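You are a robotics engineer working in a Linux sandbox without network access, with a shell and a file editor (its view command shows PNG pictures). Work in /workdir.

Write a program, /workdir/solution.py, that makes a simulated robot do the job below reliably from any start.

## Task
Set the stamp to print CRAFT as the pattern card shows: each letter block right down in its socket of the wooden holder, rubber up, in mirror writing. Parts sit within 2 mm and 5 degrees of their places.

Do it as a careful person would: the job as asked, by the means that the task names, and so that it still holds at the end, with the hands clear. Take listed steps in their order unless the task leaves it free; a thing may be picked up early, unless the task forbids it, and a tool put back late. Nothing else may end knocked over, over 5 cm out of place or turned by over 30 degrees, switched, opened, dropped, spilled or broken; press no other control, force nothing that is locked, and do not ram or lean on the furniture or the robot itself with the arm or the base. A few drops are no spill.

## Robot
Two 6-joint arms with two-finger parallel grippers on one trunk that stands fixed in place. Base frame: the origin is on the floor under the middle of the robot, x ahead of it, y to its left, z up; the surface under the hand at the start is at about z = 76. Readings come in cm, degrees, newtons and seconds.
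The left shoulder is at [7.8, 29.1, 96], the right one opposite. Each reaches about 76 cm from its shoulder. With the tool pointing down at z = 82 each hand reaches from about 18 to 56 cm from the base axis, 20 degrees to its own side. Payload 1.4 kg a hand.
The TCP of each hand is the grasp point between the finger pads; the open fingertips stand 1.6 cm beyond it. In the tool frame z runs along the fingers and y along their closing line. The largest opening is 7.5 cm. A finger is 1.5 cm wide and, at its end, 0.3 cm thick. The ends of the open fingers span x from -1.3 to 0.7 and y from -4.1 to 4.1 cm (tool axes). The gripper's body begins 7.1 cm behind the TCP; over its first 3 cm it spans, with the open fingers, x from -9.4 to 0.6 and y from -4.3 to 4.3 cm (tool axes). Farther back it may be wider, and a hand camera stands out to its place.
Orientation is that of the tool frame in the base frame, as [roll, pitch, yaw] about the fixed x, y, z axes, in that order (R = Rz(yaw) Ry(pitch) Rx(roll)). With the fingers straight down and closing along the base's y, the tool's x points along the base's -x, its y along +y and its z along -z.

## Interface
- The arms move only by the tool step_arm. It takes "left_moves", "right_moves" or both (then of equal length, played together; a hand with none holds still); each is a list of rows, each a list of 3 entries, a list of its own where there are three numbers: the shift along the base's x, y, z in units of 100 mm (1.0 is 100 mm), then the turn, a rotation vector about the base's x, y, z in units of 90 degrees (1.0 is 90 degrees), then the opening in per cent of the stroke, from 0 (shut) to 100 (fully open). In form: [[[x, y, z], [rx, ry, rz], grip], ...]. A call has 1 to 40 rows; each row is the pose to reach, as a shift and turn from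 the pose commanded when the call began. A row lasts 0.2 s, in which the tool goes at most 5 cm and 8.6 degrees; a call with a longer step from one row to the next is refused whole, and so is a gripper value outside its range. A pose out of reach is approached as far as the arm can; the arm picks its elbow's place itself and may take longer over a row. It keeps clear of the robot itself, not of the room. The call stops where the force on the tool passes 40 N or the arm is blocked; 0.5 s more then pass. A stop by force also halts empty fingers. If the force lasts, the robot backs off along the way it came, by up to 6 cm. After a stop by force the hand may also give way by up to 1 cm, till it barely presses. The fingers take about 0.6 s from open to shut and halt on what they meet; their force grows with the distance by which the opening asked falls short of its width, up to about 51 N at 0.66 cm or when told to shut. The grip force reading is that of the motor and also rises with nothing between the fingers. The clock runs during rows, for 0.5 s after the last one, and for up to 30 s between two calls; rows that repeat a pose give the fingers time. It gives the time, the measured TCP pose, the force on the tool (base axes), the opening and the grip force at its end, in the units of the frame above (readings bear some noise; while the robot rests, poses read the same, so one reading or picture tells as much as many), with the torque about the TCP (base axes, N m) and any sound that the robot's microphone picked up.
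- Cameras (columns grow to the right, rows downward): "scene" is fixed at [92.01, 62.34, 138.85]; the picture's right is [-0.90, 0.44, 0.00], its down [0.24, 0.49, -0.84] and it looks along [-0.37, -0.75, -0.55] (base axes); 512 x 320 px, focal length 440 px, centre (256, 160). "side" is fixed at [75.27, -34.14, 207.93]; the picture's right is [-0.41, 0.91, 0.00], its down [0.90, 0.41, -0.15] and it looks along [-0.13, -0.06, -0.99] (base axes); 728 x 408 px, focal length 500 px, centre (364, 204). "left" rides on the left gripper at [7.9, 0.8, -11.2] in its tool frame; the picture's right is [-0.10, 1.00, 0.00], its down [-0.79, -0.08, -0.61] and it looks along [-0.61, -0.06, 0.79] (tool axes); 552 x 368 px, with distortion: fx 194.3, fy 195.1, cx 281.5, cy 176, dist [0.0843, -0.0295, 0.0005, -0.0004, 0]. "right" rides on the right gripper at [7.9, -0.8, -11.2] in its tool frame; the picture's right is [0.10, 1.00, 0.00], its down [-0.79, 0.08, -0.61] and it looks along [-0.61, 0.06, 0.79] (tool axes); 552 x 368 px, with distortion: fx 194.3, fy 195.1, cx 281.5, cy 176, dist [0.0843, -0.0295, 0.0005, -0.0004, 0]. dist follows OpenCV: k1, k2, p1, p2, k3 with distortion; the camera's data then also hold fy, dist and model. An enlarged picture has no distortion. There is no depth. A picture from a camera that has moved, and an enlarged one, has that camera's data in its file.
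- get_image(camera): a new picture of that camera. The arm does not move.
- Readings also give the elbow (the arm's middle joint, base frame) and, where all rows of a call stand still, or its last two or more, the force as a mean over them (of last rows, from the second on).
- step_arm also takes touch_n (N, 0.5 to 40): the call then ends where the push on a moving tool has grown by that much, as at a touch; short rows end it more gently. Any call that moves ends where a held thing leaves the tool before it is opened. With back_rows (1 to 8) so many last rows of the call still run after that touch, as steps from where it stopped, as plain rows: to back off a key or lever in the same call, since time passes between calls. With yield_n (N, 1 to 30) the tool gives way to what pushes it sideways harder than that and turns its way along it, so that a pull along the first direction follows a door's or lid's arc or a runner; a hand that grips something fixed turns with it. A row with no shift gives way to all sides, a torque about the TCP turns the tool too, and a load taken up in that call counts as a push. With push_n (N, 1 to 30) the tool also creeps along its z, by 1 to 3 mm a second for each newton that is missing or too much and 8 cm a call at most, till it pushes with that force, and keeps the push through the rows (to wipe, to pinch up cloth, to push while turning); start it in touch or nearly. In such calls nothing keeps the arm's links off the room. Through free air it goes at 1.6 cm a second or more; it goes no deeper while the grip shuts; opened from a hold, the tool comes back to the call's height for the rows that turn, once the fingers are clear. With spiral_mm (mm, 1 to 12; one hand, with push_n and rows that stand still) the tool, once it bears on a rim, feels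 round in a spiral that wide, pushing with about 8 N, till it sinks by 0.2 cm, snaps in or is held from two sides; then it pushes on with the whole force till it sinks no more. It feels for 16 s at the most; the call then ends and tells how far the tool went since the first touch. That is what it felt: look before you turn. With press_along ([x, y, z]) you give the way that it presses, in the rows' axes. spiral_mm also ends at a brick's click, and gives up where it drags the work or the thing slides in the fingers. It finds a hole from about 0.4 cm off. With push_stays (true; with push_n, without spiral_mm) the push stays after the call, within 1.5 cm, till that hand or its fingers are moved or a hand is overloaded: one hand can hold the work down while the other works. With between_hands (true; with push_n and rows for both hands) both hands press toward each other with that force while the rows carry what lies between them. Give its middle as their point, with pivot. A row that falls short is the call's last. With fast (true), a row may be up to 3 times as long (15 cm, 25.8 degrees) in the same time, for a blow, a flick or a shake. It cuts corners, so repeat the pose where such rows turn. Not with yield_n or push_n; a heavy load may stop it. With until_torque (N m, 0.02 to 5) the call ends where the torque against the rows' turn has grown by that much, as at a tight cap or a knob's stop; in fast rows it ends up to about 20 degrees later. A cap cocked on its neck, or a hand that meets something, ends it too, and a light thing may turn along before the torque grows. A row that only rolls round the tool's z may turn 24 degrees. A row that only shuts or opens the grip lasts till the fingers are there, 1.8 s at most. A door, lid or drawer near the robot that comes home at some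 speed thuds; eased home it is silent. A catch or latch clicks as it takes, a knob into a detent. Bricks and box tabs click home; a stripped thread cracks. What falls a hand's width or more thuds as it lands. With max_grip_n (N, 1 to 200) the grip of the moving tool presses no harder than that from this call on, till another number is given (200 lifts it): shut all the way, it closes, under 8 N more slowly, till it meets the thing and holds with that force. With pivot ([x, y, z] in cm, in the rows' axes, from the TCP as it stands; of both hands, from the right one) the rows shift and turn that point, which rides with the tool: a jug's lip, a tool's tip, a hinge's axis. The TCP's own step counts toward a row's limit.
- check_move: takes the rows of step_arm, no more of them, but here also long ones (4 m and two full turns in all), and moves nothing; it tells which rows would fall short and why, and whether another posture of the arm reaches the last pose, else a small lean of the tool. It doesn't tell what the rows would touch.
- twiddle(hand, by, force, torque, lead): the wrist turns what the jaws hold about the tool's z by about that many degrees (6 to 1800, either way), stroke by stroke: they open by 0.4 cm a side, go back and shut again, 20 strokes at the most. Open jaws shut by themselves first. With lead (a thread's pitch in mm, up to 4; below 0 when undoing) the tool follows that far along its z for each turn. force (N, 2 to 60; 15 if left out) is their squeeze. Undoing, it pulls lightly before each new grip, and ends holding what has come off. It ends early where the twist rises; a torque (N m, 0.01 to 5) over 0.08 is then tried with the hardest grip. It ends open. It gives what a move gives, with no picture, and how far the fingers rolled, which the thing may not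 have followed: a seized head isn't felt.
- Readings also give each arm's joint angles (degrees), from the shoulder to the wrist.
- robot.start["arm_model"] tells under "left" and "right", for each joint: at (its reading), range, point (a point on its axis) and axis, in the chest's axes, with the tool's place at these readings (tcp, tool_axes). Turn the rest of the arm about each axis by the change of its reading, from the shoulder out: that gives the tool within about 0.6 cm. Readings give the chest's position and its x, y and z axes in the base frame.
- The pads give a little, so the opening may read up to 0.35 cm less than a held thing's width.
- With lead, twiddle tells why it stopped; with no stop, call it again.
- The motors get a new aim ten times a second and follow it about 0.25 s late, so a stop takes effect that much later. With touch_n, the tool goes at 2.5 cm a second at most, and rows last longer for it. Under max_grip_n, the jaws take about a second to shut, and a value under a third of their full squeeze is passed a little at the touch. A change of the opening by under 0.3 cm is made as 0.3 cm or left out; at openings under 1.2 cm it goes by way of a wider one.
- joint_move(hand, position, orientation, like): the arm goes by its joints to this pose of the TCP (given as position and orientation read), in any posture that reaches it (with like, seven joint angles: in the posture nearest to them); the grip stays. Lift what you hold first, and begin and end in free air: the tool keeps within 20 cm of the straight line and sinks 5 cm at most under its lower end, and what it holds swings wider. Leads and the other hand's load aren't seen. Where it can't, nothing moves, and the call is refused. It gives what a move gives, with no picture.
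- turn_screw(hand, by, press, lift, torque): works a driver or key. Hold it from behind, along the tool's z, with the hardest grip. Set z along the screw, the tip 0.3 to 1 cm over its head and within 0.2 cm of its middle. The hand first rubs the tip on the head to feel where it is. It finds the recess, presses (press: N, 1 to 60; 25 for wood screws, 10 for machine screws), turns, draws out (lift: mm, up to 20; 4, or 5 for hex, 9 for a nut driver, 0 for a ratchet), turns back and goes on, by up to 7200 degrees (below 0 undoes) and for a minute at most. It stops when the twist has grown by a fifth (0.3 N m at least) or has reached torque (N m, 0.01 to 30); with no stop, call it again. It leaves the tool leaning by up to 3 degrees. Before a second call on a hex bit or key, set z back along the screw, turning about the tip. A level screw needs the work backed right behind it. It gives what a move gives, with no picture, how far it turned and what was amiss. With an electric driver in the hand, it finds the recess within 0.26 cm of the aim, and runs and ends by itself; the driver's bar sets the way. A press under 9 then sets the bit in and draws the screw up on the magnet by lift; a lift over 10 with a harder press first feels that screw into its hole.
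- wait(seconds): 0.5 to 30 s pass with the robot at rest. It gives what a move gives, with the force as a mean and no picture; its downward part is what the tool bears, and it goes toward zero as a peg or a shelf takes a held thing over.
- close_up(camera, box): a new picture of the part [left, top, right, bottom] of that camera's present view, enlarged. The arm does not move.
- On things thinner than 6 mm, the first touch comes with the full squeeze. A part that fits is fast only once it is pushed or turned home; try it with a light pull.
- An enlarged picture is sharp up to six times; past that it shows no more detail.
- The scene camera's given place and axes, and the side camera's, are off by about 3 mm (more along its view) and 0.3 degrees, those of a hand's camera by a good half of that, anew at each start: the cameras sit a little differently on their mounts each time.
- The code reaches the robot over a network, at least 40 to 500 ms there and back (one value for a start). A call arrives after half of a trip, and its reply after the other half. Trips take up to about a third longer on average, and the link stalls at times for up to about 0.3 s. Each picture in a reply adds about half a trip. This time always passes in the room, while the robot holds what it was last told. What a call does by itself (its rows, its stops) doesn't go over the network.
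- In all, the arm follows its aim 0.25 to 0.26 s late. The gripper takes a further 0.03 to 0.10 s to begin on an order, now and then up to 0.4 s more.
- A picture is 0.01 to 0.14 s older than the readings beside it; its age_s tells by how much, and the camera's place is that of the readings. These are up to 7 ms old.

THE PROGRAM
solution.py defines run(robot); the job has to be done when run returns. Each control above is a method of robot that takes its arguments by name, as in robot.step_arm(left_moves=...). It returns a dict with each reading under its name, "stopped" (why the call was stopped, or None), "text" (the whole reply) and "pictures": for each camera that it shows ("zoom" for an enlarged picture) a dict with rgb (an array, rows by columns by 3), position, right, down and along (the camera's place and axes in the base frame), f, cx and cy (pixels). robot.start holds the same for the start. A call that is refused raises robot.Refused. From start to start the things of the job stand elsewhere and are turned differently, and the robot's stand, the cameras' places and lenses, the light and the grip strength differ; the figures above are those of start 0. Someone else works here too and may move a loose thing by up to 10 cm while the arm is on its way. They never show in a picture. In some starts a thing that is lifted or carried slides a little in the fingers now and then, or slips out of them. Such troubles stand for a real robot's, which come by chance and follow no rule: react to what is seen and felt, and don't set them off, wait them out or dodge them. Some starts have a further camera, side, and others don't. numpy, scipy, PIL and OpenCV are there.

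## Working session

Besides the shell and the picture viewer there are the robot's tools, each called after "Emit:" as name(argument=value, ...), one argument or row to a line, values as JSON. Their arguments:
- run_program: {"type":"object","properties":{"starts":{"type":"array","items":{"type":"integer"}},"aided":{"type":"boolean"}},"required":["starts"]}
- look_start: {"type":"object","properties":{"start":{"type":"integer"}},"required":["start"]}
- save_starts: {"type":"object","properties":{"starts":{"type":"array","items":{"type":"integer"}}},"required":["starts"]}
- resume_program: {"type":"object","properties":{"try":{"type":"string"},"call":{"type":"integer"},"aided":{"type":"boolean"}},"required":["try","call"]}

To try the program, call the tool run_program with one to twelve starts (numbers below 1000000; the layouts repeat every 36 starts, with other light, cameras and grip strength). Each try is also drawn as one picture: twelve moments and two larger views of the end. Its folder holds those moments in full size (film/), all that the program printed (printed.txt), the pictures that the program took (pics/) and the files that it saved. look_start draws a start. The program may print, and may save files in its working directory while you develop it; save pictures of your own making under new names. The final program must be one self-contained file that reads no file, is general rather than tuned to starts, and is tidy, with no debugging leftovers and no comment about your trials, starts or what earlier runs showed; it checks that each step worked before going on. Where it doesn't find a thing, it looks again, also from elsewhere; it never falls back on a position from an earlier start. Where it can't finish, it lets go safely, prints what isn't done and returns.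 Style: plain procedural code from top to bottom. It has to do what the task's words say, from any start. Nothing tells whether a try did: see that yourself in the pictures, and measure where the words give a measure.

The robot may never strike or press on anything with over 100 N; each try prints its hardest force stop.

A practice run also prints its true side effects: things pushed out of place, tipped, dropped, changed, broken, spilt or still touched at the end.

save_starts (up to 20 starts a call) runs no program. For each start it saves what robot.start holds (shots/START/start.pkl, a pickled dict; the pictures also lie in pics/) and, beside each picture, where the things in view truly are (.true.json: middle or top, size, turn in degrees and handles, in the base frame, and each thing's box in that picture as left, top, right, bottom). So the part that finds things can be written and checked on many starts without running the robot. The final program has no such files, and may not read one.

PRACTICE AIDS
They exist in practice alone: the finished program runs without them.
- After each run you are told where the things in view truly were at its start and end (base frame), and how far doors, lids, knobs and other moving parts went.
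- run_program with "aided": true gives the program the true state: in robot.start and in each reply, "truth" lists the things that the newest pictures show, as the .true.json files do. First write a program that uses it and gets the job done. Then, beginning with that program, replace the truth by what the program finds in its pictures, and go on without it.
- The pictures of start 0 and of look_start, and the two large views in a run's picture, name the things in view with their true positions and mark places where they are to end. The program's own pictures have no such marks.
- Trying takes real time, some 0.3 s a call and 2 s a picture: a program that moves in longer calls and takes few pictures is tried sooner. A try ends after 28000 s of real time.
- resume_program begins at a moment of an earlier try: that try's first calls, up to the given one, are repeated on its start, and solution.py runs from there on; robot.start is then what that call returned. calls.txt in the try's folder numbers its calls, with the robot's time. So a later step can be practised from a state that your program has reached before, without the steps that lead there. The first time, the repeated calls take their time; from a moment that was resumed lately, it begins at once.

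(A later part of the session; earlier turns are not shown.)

View /workdir/out/a.png

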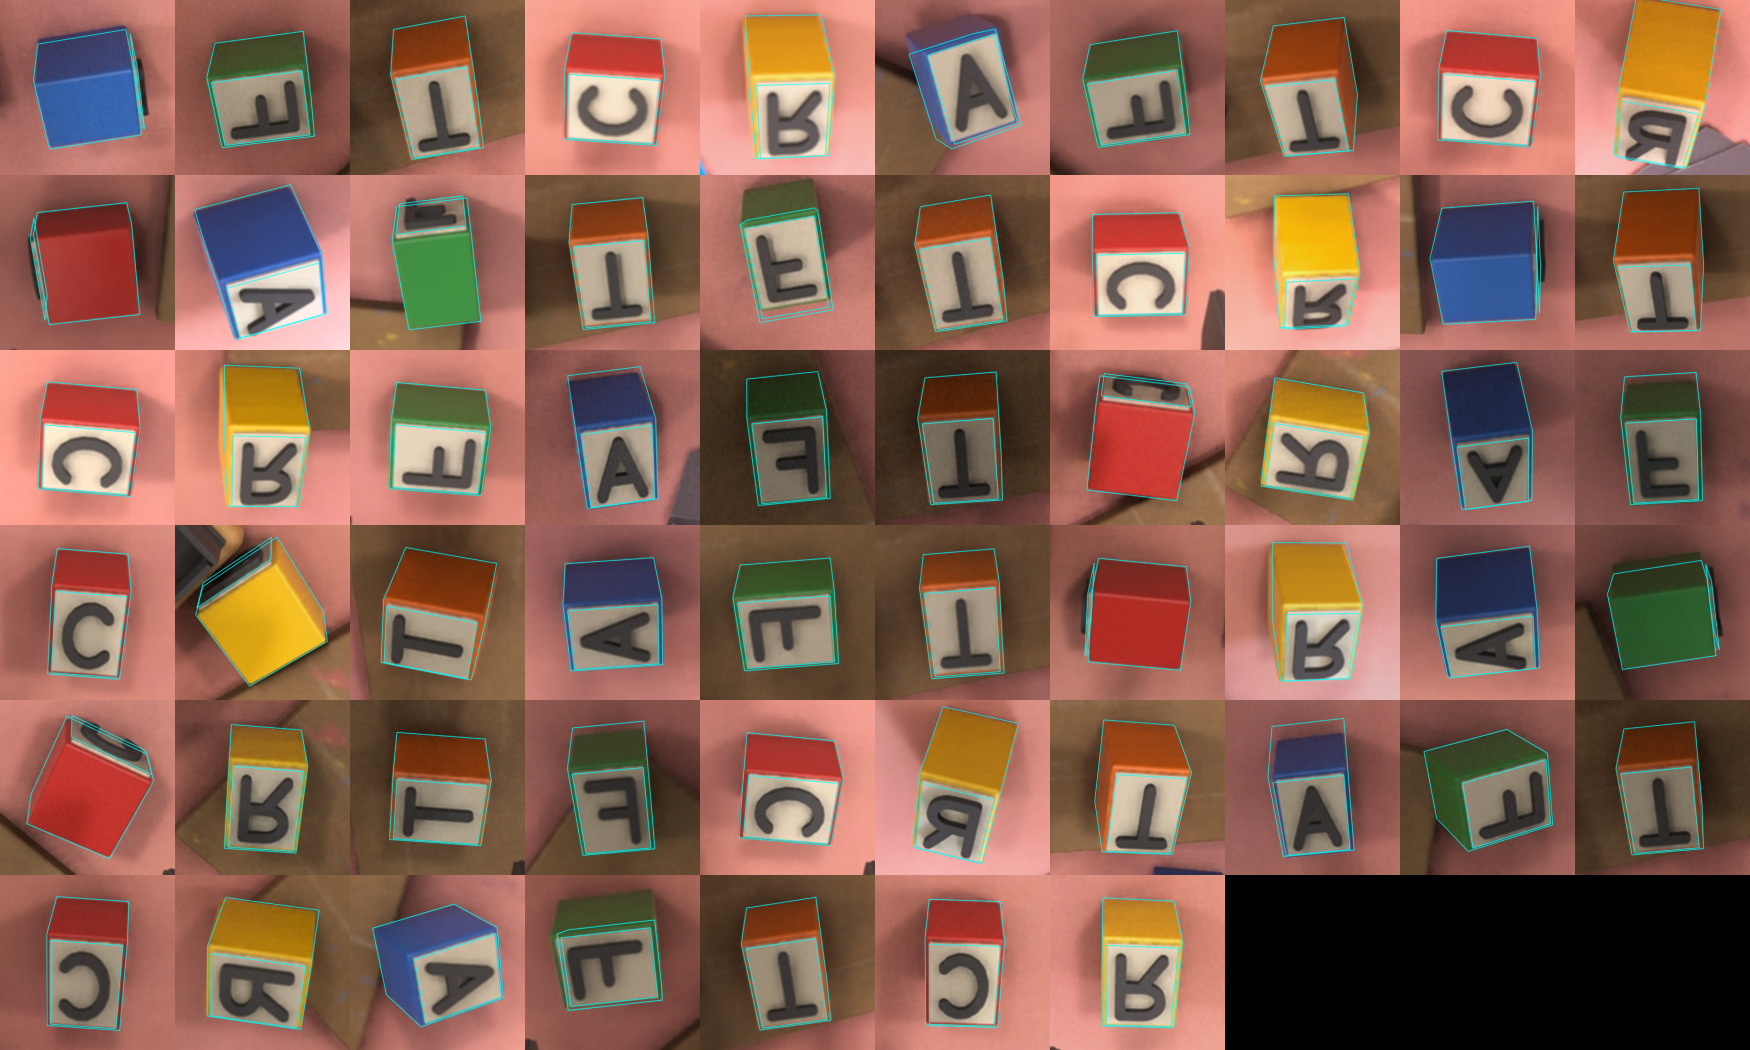

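```bash
cd /workdir && ls -la . src tools out runs | head -100 && cat src/00_head.py src/10_geometry.py
```

```text
.:
total 44
drwxr-xr-x  9 agent agent 4096 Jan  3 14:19 .
drwxr-xr-x 22 root  root  4096 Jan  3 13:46 ..
drwxr-xr-x  2 agent agent 4096 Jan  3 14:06 out
drwxr-xr-x  2 agent agent 4096 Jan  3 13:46 pics
drwxr-xr-x 19 agent agent 4096 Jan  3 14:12 runs
drwxr-xr-x 38 agent agent 4096 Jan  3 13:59 shots
-rw-r--r--  1 agent agent 5188 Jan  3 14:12 solution.py
drwxr-xr-x  2 agent agent 4096 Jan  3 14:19 src
drwxr-xr-x  3 agent agent 4096 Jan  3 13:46 start0
drwxr-xr-x  2 agent agent 4096 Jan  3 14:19 tools

out:
total 51556
drwxr-xr-x 2 agent agent     4096 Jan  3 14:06 .
drwxr-xr-x 9 agent agent     4096 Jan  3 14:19 ..
-rw-r--r-- 1 agent agent 25875863 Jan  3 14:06 P.pkl
-rw-r--r-- 1 agent agent  2148993 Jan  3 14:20 a.png
-rw-r--r-- 1 agent agent   196188 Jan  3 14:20 b.png
-rw-r--r-- 1 agent agent  3401112 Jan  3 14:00 right_0.png
-rw-r--r-- 1 agent agent  3441358 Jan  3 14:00 right_1.png
-rw-r--r-- 1 agent agent  3373398 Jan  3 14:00 right_2.png
-rw-r--r-- 1 agent agent  1255220 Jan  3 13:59 s0_left.png
-rw-r--r-- 1 agent agent  1128153 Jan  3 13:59 s0_right.png
-rw-r--r-- 1 agent agent  1131353 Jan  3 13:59 s0_side.png
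-rw-r--r-- 1 agent agent  3582978 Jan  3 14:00 side_0.png
-rw-r--r-- 1 agent agent  3702473 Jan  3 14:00 side_1.png
-rw-r--r-- 1 agent agent  3522888 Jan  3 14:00 side_2.png

runs:
total 76
drwxr-xr-x 19 agent agent 4096 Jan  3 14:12 .
drwxr-xr-x  9 agent agent 4096 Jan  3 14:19 ..
drwxr-xr-x  3 agent agent 4096 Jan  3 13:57 002_start1
drwxr-xr-x  4 agent agent 4096 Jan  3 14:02 004_start0
drwxr-xr-x  4 agent agent 4096 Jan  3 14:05 005_start0
drwxr-xr-x  4 agent agent 4096 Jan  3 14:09 006_start0
drwxr-xr-x  4 agent agent 4096 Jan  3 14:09 006_start41
drwxr-xr-x  4 agent agent 4096 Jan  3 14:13 007_start10
drwxr-xr-x  4 agent agent 4096 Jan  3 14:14 007_start12
drwxr-xr-x  4 agent agent 4096 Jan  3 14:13 007_start14
drwxr-xr-x  4 agent agent 4096 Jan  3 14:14 007_start16
drwxr-xr-x  4 agent agent 4096 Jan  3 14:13 007_start19
drwxr-xr-x  4 agent agent 4096 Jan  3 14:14 007_start21
drwxr-xr-x  4 agent agent 4096 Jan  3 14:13 007_start26
drwxr-xr-x  4 agent agent 4096 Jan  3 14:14 007_start29
drwxr-xr-x  4 agent agent 4096 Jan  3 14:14 007_start3
drwxr-xr-x  4 agent agent 4096 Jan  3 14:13 007_start33
drwxr-xr-x  4 agent agent 4096 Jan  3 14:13 007_start6
drwxr-xr-x  4 agent agent 4096 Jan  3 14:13 007_start9

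src:
total 32
drwxr-xr-x 2 agent agent  4096 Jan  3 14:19 .
drwxr-xr-x 9 agent agent  4096 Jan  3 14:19 ..
-rw-r--r-- 1 agent agent  1544 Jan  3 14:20 00_head.py
-rw-r--r-- 1 agent agent  1713 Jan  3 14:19 10_geometry.py
-rw-r--r-- 1 agent agent 13379 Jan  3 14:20 20_vision.py

tools:
total 36
drwxr-xr-x 2 agent agent 4096 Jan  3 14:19 .
drwxr-xr-x 9 agent agent 4096 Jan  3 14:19 ..
-rw-r--r-- 1 agent agent 2149 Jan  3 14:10 cal_holder.py
-rw-r--r-- 1 agent agent  702 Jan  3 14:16 data.py
-rw-r--r-- 1 agent agent 1663 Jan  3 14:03 explore_head.py
-rw-r--r-- 1 agent agent 1587 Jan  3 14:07 kin.py
-rw-r--r-- 1 agent agent  423 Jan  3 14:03 kin0.py
-rw-r--r-- 1 agent agent 2988 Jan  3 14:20 t_block.py
-rw-r--r-- 1 agent agent  306 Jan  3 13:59 truth.py
import itertools

import cv2
import numpy as np
from numpy.linalg import inv, norm
from scipy.spatial.transform import Rotation

X, Y, Z = np.eye(3)
TABLE = 76.0
TABLE_TINT = np.array([1.0, 0.63, 0.57])
BODY = np.array([1.1, 1.4, 1.4])
EDGE_RADIUS = 0.08
PAD = np.array([0.98, 1.28, 1.52])
LETTER_TOP = 1.67
PITCH = 2.76
RIM = 3.1
SOCKET_DEPTH = 1.1
# hue from, hue to, least saturation
COLOURS = {"C": (-8, 11, 0.58), "R": (33, 56, 0.62), "A": (209, 243, 0.38), "F": (75, 150, 0.27),
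           "T": (13, 28, 0.70), "E": (250, 305, 0.35)}
GLYPHS = {
    "C": [[(-0.55, 0.58), (-0.3, 0.8), (0, 0.85), (0.3, 0.7), (0.52, 0.35), (0.57, 0), (0.52, -0.35), (0.3, -0.7),
           (0, -0.85), (-0.3, -0.8), (-0.55, -0.58)]],
    "R": [[(0.58, -0.85), (0.58, 0.85), (-0.1, 0.85), (-0.45, 0.7), (-0.58, 0.4), (-0.45, 0.1), (-0.1, -0.03),
           (0.58, -0.03)], [(-0.05, -0.05), (-0.58, -0.85)]],
    "A": [[(-0.6, -0.85), (0, 0.85), (0.6, -0.85)], [(-0.38, -0.28), (0.38, -0.28)]],
    "F": [[(0.56, -0.85), (0.56, 0.85), (-0.6, 0.85)], [(0.56, 0), (-0.33, 0)]],
    "T": [[(-0.6, 0.85), (0.6, 0.85)], [(0, 0.85), (0, -0.85)]],
    "E": [[(-0.6, -0.85), (0.56, -0.85), (0.56, 0.85), (-0.6, 0.85)], [(0.56, 0), (-0.33, 0)]],
    "P": [[(0.58, -0.85), (0.58, 0.85), (-0.1, 0.85), (-0.45, 0.7), (-0.58, 0.4), (-0.45, 0.1), (-0.1, -0.03),
           (0.58, -0.03)]],
}
BODY_CORNERS = np.array(list(itertools.product((-1, 1), repeat=3))) * BODY
PAD_CORNERS = np.array(list(itertools.product((-PAD[0], PAD[0]), (-PAD[1], PAD[1]), (BODY[2], PAD[2]))))

# ---------------------------------------------------------------- frames

def turn(axis, degrees):
    """Rotation matrices about an axis, for one angle or an array of them."""
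    vectors = np.multiply.outer(np.radians(degrees), np.asarray(axis, float))
    return Rotation.from_rotvec(vectors.reshape(-1, 3)).as_matrix().reshape(vectors.shape + (3,))


def frame(rotation=np.eye(3), place=(0, 0, 0)):
    """4 x 4 poses from rotations and places."""
    shape = np.broadcast_shapes(np.shape(rotation)[:-2], np.shape(place)[:-1])
    pose = np.zeros(shape + (4, 4))
    pose[..., :3, :3], pose[..., :3, 3], pose[..., 3, 3] = rotation, place, 1
    return pose


def carry(pose, points):
    """Points of a frame, given in the frame that its pose is given in."""
    return points @ np.swapaxes(pose[..., :3, :3], -1, -2) + pose[..., None, :3, 3]


def shifted(pose, shift):
    return frame(pose[..., :3, :3], pose[..., :3, 3] + shift)


def nudged(pose, steps):
    """A pose shifted by steps[:3] and turned about its own origin by steps[3:] (degrees)."""
    spin = Rotation.from_rotvec(steps[..., 3:], degrees=True).as_matrix()
    return frame(spin @ pose[..., :3, :3], pose[..., :3, 3] + steps[..., :3])


def difference(pose, origin):
    """The step that nudges origin into pose."""
    spin = Rotation.from_matrix(pose[..., :3, :3] @ np.swapaxes(origin[..., :3, :3], -1, -2))
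    return np.concatenate([pose[..., :3, 3] - origin[..., :3, 3], spin.as_rotvec(degrees=True)], -1)


def corners(half_x, half_y, low, high):
    return np.array(list(itertools.product((-half_x, half_x), (-half_y, half_y), (low, high))))


def ramp(value, zero, one):
    return np.clip((value - zero) / (one - zero), 0, 1)
```

```bash
cd /workdir && cat src/20_vision.py && cat tools/kin.py tools/data.py tools/t_block.py
```

```text
# ---------------------------------------------------------------- pictures

def make_view(picture, camera, balance):
    """An undistorted picture with its camera's pose and its colours as hue, saturation, value."""
    rgb = cv2.GaussianBlur(picture["rgb"].astype(np.float32), (0, 0), 0.7) * np.float32(balance / 255)
    hue, saturation, value = cv2.split(cv2.cvtColor(cv2.GaussianBlur(rgb, (0, 0), 0.7), cv2.COLOR_RGB2HSV))
    return {"rgb": rgb, "hue": (hue + 30) % 360 - 30, "saturation": saturation, "value": value,
            "hidden": np.zeros(hue.shape, np.uint8), "camera": camera, "f": picture["f"], "centre": np.array([picture["cx"], picture["cy"]]) - 0.5}


def project(view, points):
    local = carry(inv(view["camera"]), points)
    return local[..., :2] / np.maximum(local[..., 2:], 0.1) * view["f"] + view["centre"]


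def on_level(view, pixels, height):
    """Where the rays through these pixels meet the level plane at that height."""
    flat = (np.asarray(pixels) - view["centre"]) / view["f"]
    rays = np.concatenate([flat, np.ones_like(flat[..., :1])], -1) @ view["camera"][:3, :3].T
    eye = view["camera"][:3, 3]
    return eye + rays * ((height - eye[2]) / np.minimum(rays[..., 2:], -0.02))


def sample(image, pixels, outside=0.0):
    flat = np.float32(pixels).reshape(-1, pixels.shape[-2], 2)
    values = cv2.remap(np.float32(image), flat, None, cv2.INTER_LINEAR, borderValue=(outside,) * 3)
    return values.reshape(pixels.shape[:-1] + image.shape[2:])


def cover(view, solids, margin):
    """Mask of what convex solids, each given by its corners, cover in a view."""
    mask = np.zeros(view["hue"].shape, np.uint8)
    for points in solids:
        hull = cv2.convexHull(np.int32(np.round(project(view, points))))
        cv2.fillConvexPoly(mask, hull, 1)
        cv2.polylines(mask, [hull], True, 1, 2 * margin + 1)
    return mask


def coloured(view, letter):
    """How much each pixel looks like the body of that letter's block, from 0 to 1."""
    low, high, least = COLOURS[letter]
    return (ramp(view["hue"], low - 2, low + 2) * ramp(view["hue"], high + 2, high - 2)
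            * ramp(view["saturation"], least - 0.05, least + 0.05) * ramp(view["value"], 0.05, 0.1))


def neutral(view):
    """How much each pixel looks like the cream pad or the grey rubber."""
    pink = ramp(abs(view["hue"]), 25, 15)
    return ramp(view["saturation"], 0.36 - 0.1 * pink, 0.26 - 0.1 * pink)


def dark(view):
    """How much each pixel looks like the holder's black sockets."""
    level = np.percentile(view["value"], 85)
    return ramp(view["value"], 0.62 * level, 0.45 * level) * ramp(view["saturation"], 0.45, 0.33)


# ---------------------------------------------------------------- fitting outlines

def outline(view, points, radius):
    """Points along the outline of a convex solid: in space, in the picture, and their outward normals."""
    pixels = project(view, points)
    hull = cv2.convexHull(np.float32(pixels), returnPoints=False).ravel()
    places, normals = [], []
    for a, b in zip(hull, np.roll(hull, -1)):
        along = pixels[b] - pixels[a]
        length = norm(along)
        for share in np.linspace(3, length - 3, int(np.clip(length / 4, 0, 60))) / length:
            places.append(points[a] + share * (points[b] - points[a]))
            normals.append([along[1] / length, -along[0] / length])
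    places, normals = np.reshape(places, (-1, 3)), np.reshape(normals, (-1, 2))
    depth = (places - view["camera"][:3, 3]) @ view["camera"][:3, 2]
    return places, project(view, places) + normals * (radius * view["f"] / depth)[:, None], normals


def edge_offsets(view, inside, pixels, normals, reach):
    """How far along each normal the part's edge lies, and whether one is there."""
    offsets = np.arange(-reach - 3, reach + 3.1, 0.5)
    line = pixels[:, None] + offsets[:, None] * normals[:, None]
    aside = normals[:, None, ::-1] * [1.2, -1.2]
    rgb = sum(sample(view["rgb"], line + k * aside) for k in (-1, 0, 1))
    member = sum(sample(inside, line + k * aside) for k in (-1, 0, 1)) / 3
    slope = norm(rgb[:, 7:-5] - rgb[:, 5:-7], axis=2)
    within, beyond = member[:, 1:-11], member[:, 11:-1]
    merit = slope * within * (1.15 - beyond)
    best = merit.argmax(1)[:, None]
    weight = slope ** 3 * (abs(np.arange(slope.shape[1]) - best) <= 2) + 1e-12
    found = (np.take_along_axis(merit, best, 1) > 0.03) & (np.take_along_axis(within, best, 1) > 0.5)
    seen = ((line[:, [0, -1]] > 1) & (line[:, [0, -1]] < np.array(inside.shape[::-1]) - 2)).all((1, 2))
    return (weight * offsets[6:-6]).sum(1) / weight.sum(1), found[:, 0], seen


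def fit_outline(view, pose, parts, spread, reach):
    """Refine a pose until the outlines of its parts lie on the picture's edges.

    A part is (corners, edge radius, map of its colour, corners of what covers it). Returns the
    pose and the share of the visible outline that found its edge.
    """
    prior, share = pose, 0.0
    for reach in np.ceil(np.maximum(reach * np.array([1, 1, 0.6, 0.4, 0.2, 0, 0]), 2)):
        slopes, gaps, total = [], [], 0
        for points, radius, inside, covers in parts:
            places, pixels, normals = outline(view, carry(pose, points), radius)
            if len(places) == 0:
                continue
            gap, found, seen = edge_offsets(view, inside, pixels, normals, reach)
            seen &= sample(view["hidden"] | cover(view, [carry(pose, c) for c in covers], 2), pixels) < 0.5
            total += seen.sum()
            moved = carry(nudged(pose, np.eye(6) * 0.01) @ inv(pose), places)
            slope = ((project(view, moved) - project(view, places)) * normals).sum(2).T / 0.01
            slopes.append(slope[found & seen])
            gaps.append(gap[found & seen])
        if sum(map(len, gaps)) < 12:
            return pose, 0.0
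        slopes, gaps = np.vstack(slopes), np.concatenate(gaps)
        stiffness, step = np.diag(1 / np.square(spread)), np.zeros(6)
        for width in reach * np.array([1, 0.6, 0.4, 0.3]):
            weighted = slopes.T / (1 + ((gaps - slopes @ step) / width) ** 2) ** 2 / reach
            step = np.linalg.solve(weighted @ slopes + stiffness,
                                   weighted @ gaps + stiffness @ difference(prior, pose))
        pose = nudged(pose, step)
        share = (abs(gaps - slopes @ step) < 1).sum() / total
    return pose, share


# ---------------------------------------------------------------- blocks

def window(view, place, size):
    """A small square view, 96 pixels and that many cm wide, round a place."""
    scale = 96 / (size * view["f"] / norm(place - view["camera"][:3, 3]))
    shift = 47.5 - scale * project(view, place[None])[0]
    warp = np.array([[scale, 0, shift[0]], [0, scale, shift[1]]])
    small = {key: cv2.warpAffine(view[key], warp, (96, 96), flags=cv2.INTER_NEAREST, borderValue=float(key == "hidden"))
             for key in ("hue", "saturation", "value", "hidden")}
    return {**small, "camera": view["camera"], "f": view["f"] * scale, "centre": view["centre"] * scale + shift}


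def letter_strokes(letter):
    """The corners of each straight stroke of a raised letter."""
    strokes = []
    for line in GLYPHS[letter]:
        for a, b in zip(line, line[1:]):
            box = corners(norm(np.subtract(b, a)) / 2 + 0.1, 0.16, PAD[2], LETTER_TOP)
            heading = np.degrees(np.arctan2(b[1] - a[1], b[0] - a[0]))
            strokes.append(carry(frame(turn(Z, heading), [(a[0] + b[0]) / 2, (a[1] + b[1]) / 2, 0]), box))
    return strokes


def paint_block(view, poses, strokes):
    """For each pose a picture of the block: 1 for its body, 2 for its pad, 3 for its letter."""
    solids = np.array([BODY_CORNERS * 0.98, PAD_CORNERS] + strokes)
    pixels = np.int32(16 * project(view, carry(poses, solids.reshape(-1, 3)))).reshape(len(poses), -1, 8, 2)
    facing = carry(inv(poses), view["camera"][None, :3, 3])[:, 0, 2] > BODY[2]
    labels = np.zeros((len(poses),) + view["hue"].shape, np.uint8)
    for label, shapes, front in zip(labels, pixels, facing):
        for i in range(len(solids))[::1 if front else -1]:
            cv2.fillConvexPoly(label, cv2.convexHull(shapes[i]), min(i + 1, 3), cv2.LINE_8, 4)
    return labels


def block_scores(view, maps, poses, strokes=()):
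    """How much of the picture a block in each pose explains."""
    labels = paint_block(view, poses, list(strokes)).reshape(len(poses), -1)
    return sum((labels == kind + 1) @ fitness.ravel() for kind, fitness in enumerate(maps))


def letter_match(view, letter, pose):
    """Correlation between the pad's brightness and the letter, or 0 where the pad can't be seen."""
    label = paint_block(view, pose[None], letter_strokes(letter))[0] * (view["hidden"] == 0)
    face = cv2.erode(np.uint8(label >= 2), np.ones((3, 3))) > 0
    if (label[face] == 2).sum() < 20 or (label[face] == 3).sum() < 20:
        return 0.0
    return float(np.corrcoef(view["value"][face], label[face] == 2)[0, 1])


def block_parts(view, letter, pose):
    """The parts of a block whose outlines can be seen."""
    letter_box = corners(0.75, 1.0, PAD[2], LETTER_TOP)
    body = BODY_CORNERS - EDGE_RADIUS * np.sign(BODY_CORNERS)
    eye = carry(inv(pose), view["camera"][None, :3, 3])[0]
    parts = [(body, EDGE_RADIUS, coloured(view, letter), [PAD_CORNERS, letter_box] if eye[2] > BODY[2] else [])]
    if eye[2] - PAD[2] > 0.15 * norm(eye):
        parts.append((PAD_CORNERS, 0, neutral(view), [letter_box]))
    return parts


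def search(score_of, poses, spread, keep):
    """The best poses after a random local search round the most promising of these."""
    dice = np.random.default_rng(0)
    poses = poses[np.argsort(-score_of(poses))[:keep]]
    for width in (1, 1, 0.8, 0.6, 0.5, 0.4, 0.3, 0.2):
        steps = dice.normal(size=(len(poses) * 25, 6)) * spread * width
        steps[::25] = 0
        tries = nudged(np.repeat(poses, 25, 0), steps)
        scores = score_of(tries).reshape(-1, 25)
        poses = tries.reshape(-1, 25, 4, 4)[np.arange(len(poses)), scores.argmax(1)]
        poses = poses[np.argsort(-scores.max(1))[:max(4, int(0.8 * len(poses)))]]
    return poses


def fit_block(view, letter, guesses):
    """The block's pose in a view, starting from guesses, with measures of how sure it is."""
    middle = np.median(guesses[:, :3, 3], 0)
    small = window(view, middle, 7.5)
    body, pale = coloured(small, letter), neutral(small)
    level = np.percentile(small["value"], 70)
    rubber = ramp(small["value"], 0.65 * level, 0.45 * level) * (1 - body)
    maps = [np.float32((fitness - 0.5) * (1 - small["hidden"]) * 2 * (7.5 / 96) ** 2)
            for fitness in (body, np.maximum(pale, 0.6 * rubber), np.maximum(pale, rubber))]
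    reach = 0.25 * view["f"] / norm(middle - view["camera"][:3, 3])
    twins = frame(np.array([turn(X, a) @ turn(Z, b) for a in (0, 90, 180, 270) for b in (0, 180)]))
    fits = []
    for pose in search(lambda poses: block_scores(small, maps, poses), guesses, [0.15, 0.15, 0.4, 5, 5, 5], 14):
        for _ in range(2):
            pose, share = fit_outline(view, pose, block_parts(view, letter, pose), [1, 1, 1, 10, 10, 10], reach)
            matches = np.array([letter_match(small, letter, twin) for twin in pose @ twins])
            scores = block_scores(small, maps, pose @ twins, letter_strokes(letter))
            faces = scores.reshape(4, 2).max(1)
            face = faces.argmax()
            best = 2 * face + (scores + matches)[2 * face:2 * face + 2].argmax()
            pose = pose @ twins[best]
            if face == 0:
                break
        fits.append({"pose": pose, "share": share, "score": scores[best], "face": faces[face] - np.sort(faces)[-2],
                     "match": matches[best], "turn": matches[best] - matches[best ^ 1]})
    return max(fits, key=merit)


def merit(fit):
    return fit["score"] + 3 * fit["share"] + 2 * fit["match"]


def resting_poses(view, letter, middle, height):
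    """Every way in which a block can rest with its coloured sides centred on that pixel."""
    rests = [turn(X, 0), turn(X, 90), turn(X, -90), turn(Y, 90), turn(Y, -90), turn(X, 180)]
    place = on_level(view, middle, height)
    poses = frame(np.array([turn(Z, yaw) @ rest for rest in rests for yaw in range(0, 180, 10)]), place)
    small = window(view, place, 7.5)
    centres = np.array([np.argwhere(label == 1).mean(0)[::-1] for label in paint_block(small, poses, [])])
    return shifted(poses, place - on_level(small, centres, height))


def blobs(mask, least):
    """Middle and area of the connected parts of a mask, the largest first."""
    _, _, stats, middles = cv2.connectedComponentsWithStats(np.uint8(mask))
    found = [(middles[i], stats[i, cv2.CC_STAT_AREA]) for i in range(1, len(stats))]
    return sorted([b for b in found if b[1] >= least], key=lambda b: -b[1])


def find_block(view, letter):
    """The best fit of a letter's block that rests anywhere in a close view, or None."""
    fits = []
    for middle, area in blobs((coloured(view, letter) > 0.5) & (view["hidden"] == 0), 60)[:3]:
        place = on_level(view, middle, TABLE + 1.8)
        if 0.8 < area * (norm(place - view["camera"][:3, 3]) / view["f"]) ** 2 < 30:
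            fits.append(fit_block(view, letter, resting_poses(view, letter, middle, TABLE + 1.8)))
    return max(fits, key=merit, default=None)


import numpy as np
from scipy.spatial.transform import Rotation as Rot
BASE = {"left": np.array([6.0, 30.0, 96.0]), "right": np.array([6.0, -30.0, 96.0])}
LOW = np.radians([-148, -88, -88, -178, -88, -118]); HIGH = np.radians([148, 118, 85, -2, 88, 118])
FLIP = np.diag([-1.0, 1.0, -1.0])
def rx(a): c,s=np.cos(a),np.sin(a); return np.array([[1,0,0],[0,c,-s],[0,s,c]])
def ry(a): c,s=np.cos(a),np.sin(a); return np.array([[c,0,s],[0,1,0],[-s,0,c]])
def rz(a): c,s=np.cos(a),np.sin(a); return np.array([[c,-s,0],[s,c,0],[0,0,1]])
def fk(h,q):
    b=q[1]+q[2]+q[3]
    w=np.array([2,0,0])+ry(q[1])@[0,0,26.4]+ry(q[1]+q[2])@[24.5,0,6]+ry(b)@[0,0,-7.4]
    R=rz(q[0])@ry(b)@rx(q[4])@rz(q[5])@FLIP
    return BASE[h]+rz(q[0])@w+R@[4.4,0,16.63],R
def ik(h,p,R):
    w=p-R@[4.4,0,16.63]-BASE[h]
    a1=np.arctan2(w[1],w[0])
    M=rz(-a1)@R@FLIP
    a5=np.arcsin(-M[1,2]); b=np.arctan2(M[0,2],M[2,2]); a6=np.arctan2(M[1,0],M[1,1])
    x=np.hypot(w[0],w[1])-2+7.4*np.sin(b); z=w[2]+7.4*np.cos(b)
    l1,l2=26.4,np.hypot(24.5,6)
    c=(x*x+z*z-l1*l1-l2*l2)/(2*l1*l2)
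    if abs(c)>1: return None
    e=np.arccos(c)
    a2=np.arctan2(x,z)-np.arctan2(l2*np.sin(e),l1+l2*c)
    a3=e-np.arctan2(24.5,6)
    return np.array([a1,a2,a3,b-a2-a3,a5,a6])
def pose(r,h):
    return np.array(r[h+'_position']),Rot.from_euler('xyz',r[h+'_orientation'],degrees=True).as_matrix()
def qread(r,h):
    j=np.array(r[h+'_joint angles']); s=1 if h=='right' else -1
    return np.radians([s*j[0],j[1],j[3]-90,j[4]-90,-s*(j[5]-90),-s*j[6]])
def down(yaw,tilt=0):
    return rz(np.radians(yaw))@ry(np.radians(180-tilt))
import pickle,glob,cv2,numpy as np
def load(run):
    L=pickle.load(open(f'/workdir/runs/{run}/log.pkl','rb'))
    fs=[f for f in sorted(glob.glob(f'/workdir/runs/{run}/pics/*.png')) if '/000_' not in f]
    assert len(fs)==len(L),(len(fs),len(L))
    for e,f in zip(L,fs):
        e['cam']['rgb']=cv2.imread(f)[:,:,::-1].copy(); e['file']=f; e['run']=run
    return L
RUNS=[f'007_start{s}' for s in [3,6,9,10,12,14,16,19,21,26,29,33]]
def sheet(ims,path,cols=4,size=(414,276)):
    ims=[cv2.resize(i,size,interpolation=cv2.INTER_AREA) for i in ims]
    ims+=[np.zeros_like(ims[0])]*(-len(ims)%cols)
    cv2.imwrite(path,np.vstack([np.hstack(ims[i:i+cols]) for i in range(0,len(ims),cols)])[:,:,::-1])
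import sys,time; sys.path.insert(0,'/workdir/tools')
from data import *
for f in ['00_head','10_geometry','20_vision']: exec(open(f'/workdir/src/{f}.py').read())
LET={'red':'C','yellow':'R','blue':'A','green':'F','orange':'T','purple':'E'}
def campose(c): return frame(Rotation.from_matrix(np.array([c['right'],c['down'],c['along']]).T).as_matrix(),c['position'])
def balance(im):
    hsv=cv2.cvtColor(im.astype(np.float32)/255,cv2.COLOR_RGB2HSV); h=(hsv[...,0]+30)%360-30
    m=(abs(h)<20)&(hsv[...,1]>.22)&(hsv[...,1]<.6)&(hsv[...,2]>.3)
    t=np.median(im[m],0); g=TABLE_TINT/t; return g/g.max()
def views(run):
    L=load(run); B={e['hand']:balance(e['cam']['rgb']) for e in L if e['tag']=='near'}
    for e in L: e['view']=make_view(e['cam'],campose(e['cam']),B[e['hand']])
    return L
def draw(view,pose,solids,k=2,half=110):
    im=cv2.resize((np.clip(view['rgb'],0,1)*255).astype(np.uint8),None,fx=k,fy=k,interpolation=cv2.INTER_CUBIC)
    for s in solids:
        p=(project(view,carry(pose,s))+.5)*k-.5
        cv2.polylines(im,[cv2.convexHull(np.int32(p*16))],True,(0,255,255),1,cv2.LINE_AA,4)
    if half is None: return im
    c=np.clip(((project(view,pose[None,:3,3])[0])*k).astype(int),0,[im.shape[1]-1,im.shape[0]-1]); h=int(half*k)
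    return cv2.copyMakeBorder(im,h,h,h,h,0)[c[1]:c[1]+2*h,c[0]:c[0]+2*h].copy()
BS=[corners(1.1,1.4,-1.4,1.4),corners(.98,1.28,1.52,1.52)]
if __name__=='__main__':
    np.set_printoptions(precision=2,suppress=True,linewidth=170)
    tiles=[];rect={}
    for run in RUNS:
        for e in views(run):
            w=e['tag'].split()
            if w[0]==sys.argv[1] and len(w)>2 and w[1] in LET:
                v=e['view'];t0=time.time();r=find_block(v,LET[w[1]]);t=e['truth'][' '.join(w[1:])]
                if r is None: print(run,e['tag'],'none'); continue
                P=r['pose'];yaw=np.degrees(np.arctan2(P[1,0],P[0,0]));dy=(yaw-t['yaw']+180)%360-180;tilt=np.degrees(np.arccos(P[2,2]))
                bad=abs(tilt-t['tilt'])>10 or (abs(dy)>10 and t['tilt']<45) or r['share']<.6 or t['tilt']>45
                if bad or len(sys.argv)>2: print(len(tiles),run[9:],e['hand'][0],w[1],P[:3,3]-t['centre'],'dyaw %.0f tilt %.0f/%d'%(dy,tilt,t['tilt']),' '.join('%s %.2f'%(k,r[k]) for k in r if k!='pose'),'%.1fs'%(time.time()-t0))
                if bad or sys.argv[1]=='hover': tiles.append(draw(v,P,BS,2,2.8*v['f']/norm(P[:3,3]-v['camera'][:3,3])))
                if t['tilt']==0 and r['share']>.6:
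                    if abs(dy)>90: P=P@frame(turn(Z,180))
                    g=np.stack(np.meshgrid(np.linspace(-1.1,1.1,221),np.linspace(1.4,-1.4,281),[LETTER_TOP]),-1)[:,:,0]
                    a=sample(v['value'],project(v,carry(P,g))); rect.setdefault(w[1],[]).append(a/np.percentile(a,90))
    if tiles: sheet(tiles[:60],'/workdir/out/a.png',10,(175,175))
    im=np.hstack([np.clip(np.mean(rect[k],0)*230,0,255).astype(np.uint8) for k in LET if k in rect]); cv2.imwrite('/workdir/out/b.png',cv2.resize(im,None,fx=1.5,fy=1.5))
```

```bash
cd /workdir && cat solution.py && cat tools/cal_holder.py tools/truth.py
```

```text
import numpy as np
from scipy.spatial.transform import Rotation as Rot
BASE = {"left": np.array([6.0, 30.0, 96.0]), "right": np.array([6.0, -30.0, 96.0])}
LOW = np.radians([-148, -88, -88, -178, -88, -118]); HIGH = np.radians([148, 118, 85, -2, 88, 118])
FLIP = np.diag([-1.0, 1.0, -1.0])
def rx(a): c,s=np.cos(a),np.sin(a); return np.array([[1,0,0],[0,c,-s],[0,s,c]])
def ry(a): c,s=np.cos(a),np.sin(a); return np.array([[c,0,s],[0,1,0],[-s,0,c]])
def rz(a): c,s=np.cos(a),np.sin(a); return np.array([[c,-s,0],[s,c,0],[0,0,1]])
def fk(h,q):
    b=q[1]+q[2]+q[3]
    w=np.array([2,0,0])+ry(q[1])@[0,0,26.4]+ry(q[1]+q[2])@[24.5,0,6]+ry(b)@[0,0,-7.4]
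    R=rz(q[0])@ry(b)@rx(q[4])@rz(q[5])@FLIP
    return BASE[h]+rz(q[0])@w+R@[4.4,0,16.63],R
def ik(h,p,R):
    w=p-R@[4.4,0,16.63]-BASE[h]
    a1=np.arctan2(w[1],w[0])
    M=rz(-a1)@R@FLIP
    a5=np.arcsin(-M[1,2]); b=np.arctan2(M[0,2],M[2,2]); a6=np.arctan2(M[1,0],M[1,1])
    x=np.hypot(w[0],w[1])-2+7.4*np.sin(b); z=w[2]+7.4*np.cos(b)
    l1,l2=26.4,np.hypot(24.5,6)
    c=(x*x+z*z-l1*l1-l2*l2)/(2*l1*l2)
    if abs(c)>1: return None
    e=np.arccos(c)
    a2=np.arctan2(x,z)-np.arctan2(l2*np.sin(e),l1+l2*c)
    a3=e-np.arctan2(24.5,6)
    return np.array([a1,a2,a3,b-a2-a3,a5,a6])
def pose(r,h):
    return np.array(r[h+'_position']),Rot.from_euler('xyz',r[h+'_orientation'],degrees=True).as_matrix()
def qread(r,h):
    j=np.array(r[h+'_joint angles']); s=1 if h=='right' else -1
    return np.radians([s*j[0],j[1],j[3]-90,j[4]-90,-s*(j[5]-90),-s*j[6]])
def down(yaw,tilt=0):
    return rz(np.radians(yaw))@ry(np.radians(180-tilt))
import pickle
LOG=[]
def ok(q): return q is not None and (q>LOW+0.04).all() and (q<HIGH-0.04).all() and q[2]>np.radians(-66)
def lean(h,p,R):
    p=np.array(p,float); d=p-BASE[h]; a=np.arctan2(d[1],d[0])
    for t in range(0,70,3):
        q=ik(h,p,rz(a)@ry(-np.radians(t))@rz(-a)@R)
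        if ok(q): return q
def run(robot):
    cmd={h:ik(h,*pose(robot.start,h)) for h in BASE}; last=[robot.start]
    T={t['name']:t for t in robot.start['truth']}
    def goq(h,q,g=0,hold=5):
        n=int(np.abs(np.degrees(q-cmd[h])).max()/3.5)+1
        qs=[cmd[h]+(q-cmd[h])*i/n for i in range(1,n+1)]+[q]*hold
        while qs:
            p0,R0=fk(h,cmd[h]); rows=[]
            for q in qs[:40]:
                p,R=fk(h,q); rows.append([list((p-p0)/10),list(Rot.from_matrix(R@R0.T).as_rotvec(degrees=True)/90),g])
            last[0]=robot.step_arm(**{h+'_moves':rows}); cmd[h]=q; qs=qs[40:]
            if last[0]['stopped']: print(last[0]['stopped'])
    def snap(h,tag,box=None):
        r=robot.get_image(camera=h) if box is None else robot.close_up(camera=h,box=box)
        c=list(r['pictures'].values())[0]
        for t in r['truth']: T[t['name']]=t
        LOG.append(dict(tag=tag,hand=h,box=box,cam={k:v for k,v in c.items() if k!='rgb'},read={k:v for k,v in last[0].items() if k.startswith(h)},cmd=cmd[h],truth={n:t for n,t in T.items() if 'block' in n or 'stamp' in n or 'board' in n}))
        return c
    def zoom_at(h,tag,P,k):
        p,R=pose(last[0],h); c=CAM[h]
        d=c[1]@(R.T@(np.array(P)-p)-c[0]); x,y=d[:2]/d[2]
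        r2=x*x+y*y; s=1+0.0843*r2-0.0295*r2*r2
        H,W=368,552
        u=np.clip(281.5+194.3*x*s,W/k/2,W-W/k/2); v=np.clip(176+195.1*y*s,H/k/2,H-H/k/2)
        return snap(h,tag,[int(u-W/k/2),int(v-H/k/2),int(u+W/k/2),int(v+H/k/2)])
    CAM={}
    for h in BASE:
        p,R=pose(robot.start,h); c=robot.start['pictures'][h]
        CAM[h]=(R.T@(c['position']-p),np.array([c['right'],c['down'],c['along']])@R)
    park={'left':lean('left',[24,40,100],down(15)),'right':lean('right',[26,-34,100],down(-10))}
    for h in BASE: goq(h,park[h])
    for h,s in (('left',1),('right',-1)):
        goq(h,lean(h,[31,s*12,99],down(-s*10)))
        snap(h,'near')
        zoom_at(h,'tips',fk(h,cmd[h])[0],6)
        goq(h,lean(h,[33,s*13,110],down(-s*10,20)))
        snap(h,'far')
        for n,t in list(T.items()):
            if 'block' in n and s*t['centre'][1]>-4: zoom_at(h,'far '+n,t['centre'],6)
        if h=='right':
            zoom_at(h,'far holder',T['stamp holder']['centre'],3)
        for n,t in list(T.items()):
            if 'block' in n and s*t['centre'][1]>s*2 and n.split()[0] not in('white','purple'):
                P=np.array(t['centre']); d=P-BASE[h]; a=np.degrees(np.arctan2(d[1],d[0]))
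                if np.hypot(*d[:2])>66: continue
                yaw=a+(t['yaw']-a+45)%90-45
                goq(h,lean(h,P+[0,0,14],down(yaw)),60,0)
                goq(h,lean(h,P+[0,0,6.5],down(yaw)),60)
                zoom_at(h,'hover '+n,P,3)
                goq(h,lean(h,P+[0,0,14],down(yaw)),60,0)
        P=np.array(T['stamp holder']['centre']); y0=T['stamp holder']['yaw']+90
        views=[([0,0,9],y0,5),([-12,0,14],y0,10),([2,0,16],y0+60,0),([-6,6,14],y0-40,20),([0,0,10],y0,25),([-10,-8,22],y0+30,15)] if h=='right' else [([-8,18,15],-50,15),([-12,14,20],-30,15)]
        for o,y,tl in views:
            q=lean(h,P+o,down(y,tl))
            if q is None: continue
            goq(h,q,40)
            zoom_at(h,'holder',P,2.3)
        goq(h,lean(h,[31,s*20,99],down(0)),0,0)
        goq(h,park[h],0,0)
    pickle.dump(LOG,open('log.pkl','wb'))
import pickle,numpy as np,cv2
from scipy.optimize import least_squares
from scipy.spatial.transform import Rotation as Rot
PP=pickle.load(open('out/P.pkl','rb'))
A='''(2.5*P,-Wo,0):(67,157);(2.5*P,Wo,0):(133,769);(1.5*P,-Wo,0):(628,215);(1.5*P,Wo,0):(640,819);(2.5*P,-Wo,-D):(136,88);(1.5*P,-Wo,-D):(667,149);(2.5*P,-Wp,-D):(135,58);(2.5*P,-Wp,-D-Tp):(148,42);(2.5*P,-Wo+f,0):(70,186);(2.5*P,-b,0):(73,205);(2.5*P-f,-b,0):(102,208);(2.5*P-f-c,-b,-cz):(132,207);(2.5*P-f,b,0):(160,729);(2.5*P-f-c,b,-cz):(187,719);(2.5*P-f-c,b,-D):(232,648);(1.5*P+f,-b,0):(596,265);(1.5*P-f,-b,0):(663,271);(1.5*P+f,b,0):(613,779);(1.5*P-f,b,0):(667,785);(1.5*P-f-c,b,-D):(722,703)'''
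B='''(2.5*P,Wo,0):(920,515);(2.5*P,-Wo,0):(1530,265);(1.5*P,-Wo,0):(1715,741);(2.5*P,-Wo,-D):(1526,185);(2.5*P,-Wp,-D):(1548,176);(2.5*P,-Wp,-D-Tp):(1546,163);(2.5*P,Wp,-D-Tp):(917,428);(2.5*P,b,0):(958,498);(2.5*P,-b,0):(1485,283);(2.5*P-f,-b,0):(1499,316);(2.5*P-f,b,0):(973,529);(1.5*P+f+c,b,-D):(1172,806);(1.5*P+f,-b,0):(1658,724)'''
obs=[]
for s,i,off in[(A,1,(160,30)),(B,10,(130-270,20))]:
    o=[(t.split(':')[0],(np.array(eval(t.split(':')[1]))+.5)/3-.5+off) for t in s.split(';')]
    obs.append((PP[i],o))
names=['Wo','D','Wp','Tp','f','c','cz']
def res(x):
    d=dict(zip(names,x));d['P']=2.76;d['b']=d['Wo']-d['f']-d['c'];r=[]
    for k,(p,o) in enumerate(obs):
        X=np.array([eval(a,d) for a,_ in o]);v=x[7+6*k:13+6*k]
        C=Rot.from_rotvec(v[:3]).apply(X)+v[3:]
        r.append((C[:,:2]/C[:,2:]*p['f']+[p['cx'],p['cy']]-np.array([u for _,u in o])).ravel())
    return np.concatenate(r)
x=[1.68,1.2,1.83,.2,.15,.1,.1]
for p,o in obs:
    Rc=np.array([p['right'],p['down'],p['along']]);Rh=Rot.from_euler('z',-89,degrees=True).as_matrix()
    x+=list(Rot.from_matrix(Rc@Rh).as_rotvec())+list(Rc@(np.array([44.1,-3.9,79.1])-p['position']))
s=least_squares(res,x,loss='soft_l1',f_scale=.5);print(dict(zip(names,s.x.round(3))),np.abs(s.fun).mean(),np.abs(s.fun).max())
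for k in range(2): print(np.round(x[10+6*k:13+6*k],2),s.x[10+6*k:13+6*k].round(2),(Rot.from_rotvec(x[7+6*k:10+6*k])*Rot.from_rotvec(s.x[7+6*k:10+6*k]).inv()).as_rotvec(degrees=True).round(1))
import json,glob,pickle,numpy as np
def truth(s):
    T={}
    for f in sorted(glob.glob(f'/workdir/shots/{s}/pics/*.true.json')):
        for t in json.load(open(f))['things']:
            T.setdefault(t['name'],t)
    return T
def start(s): return pickle.load(open(f'/workdir/shots/{s}/start.pkl','rb'))
```

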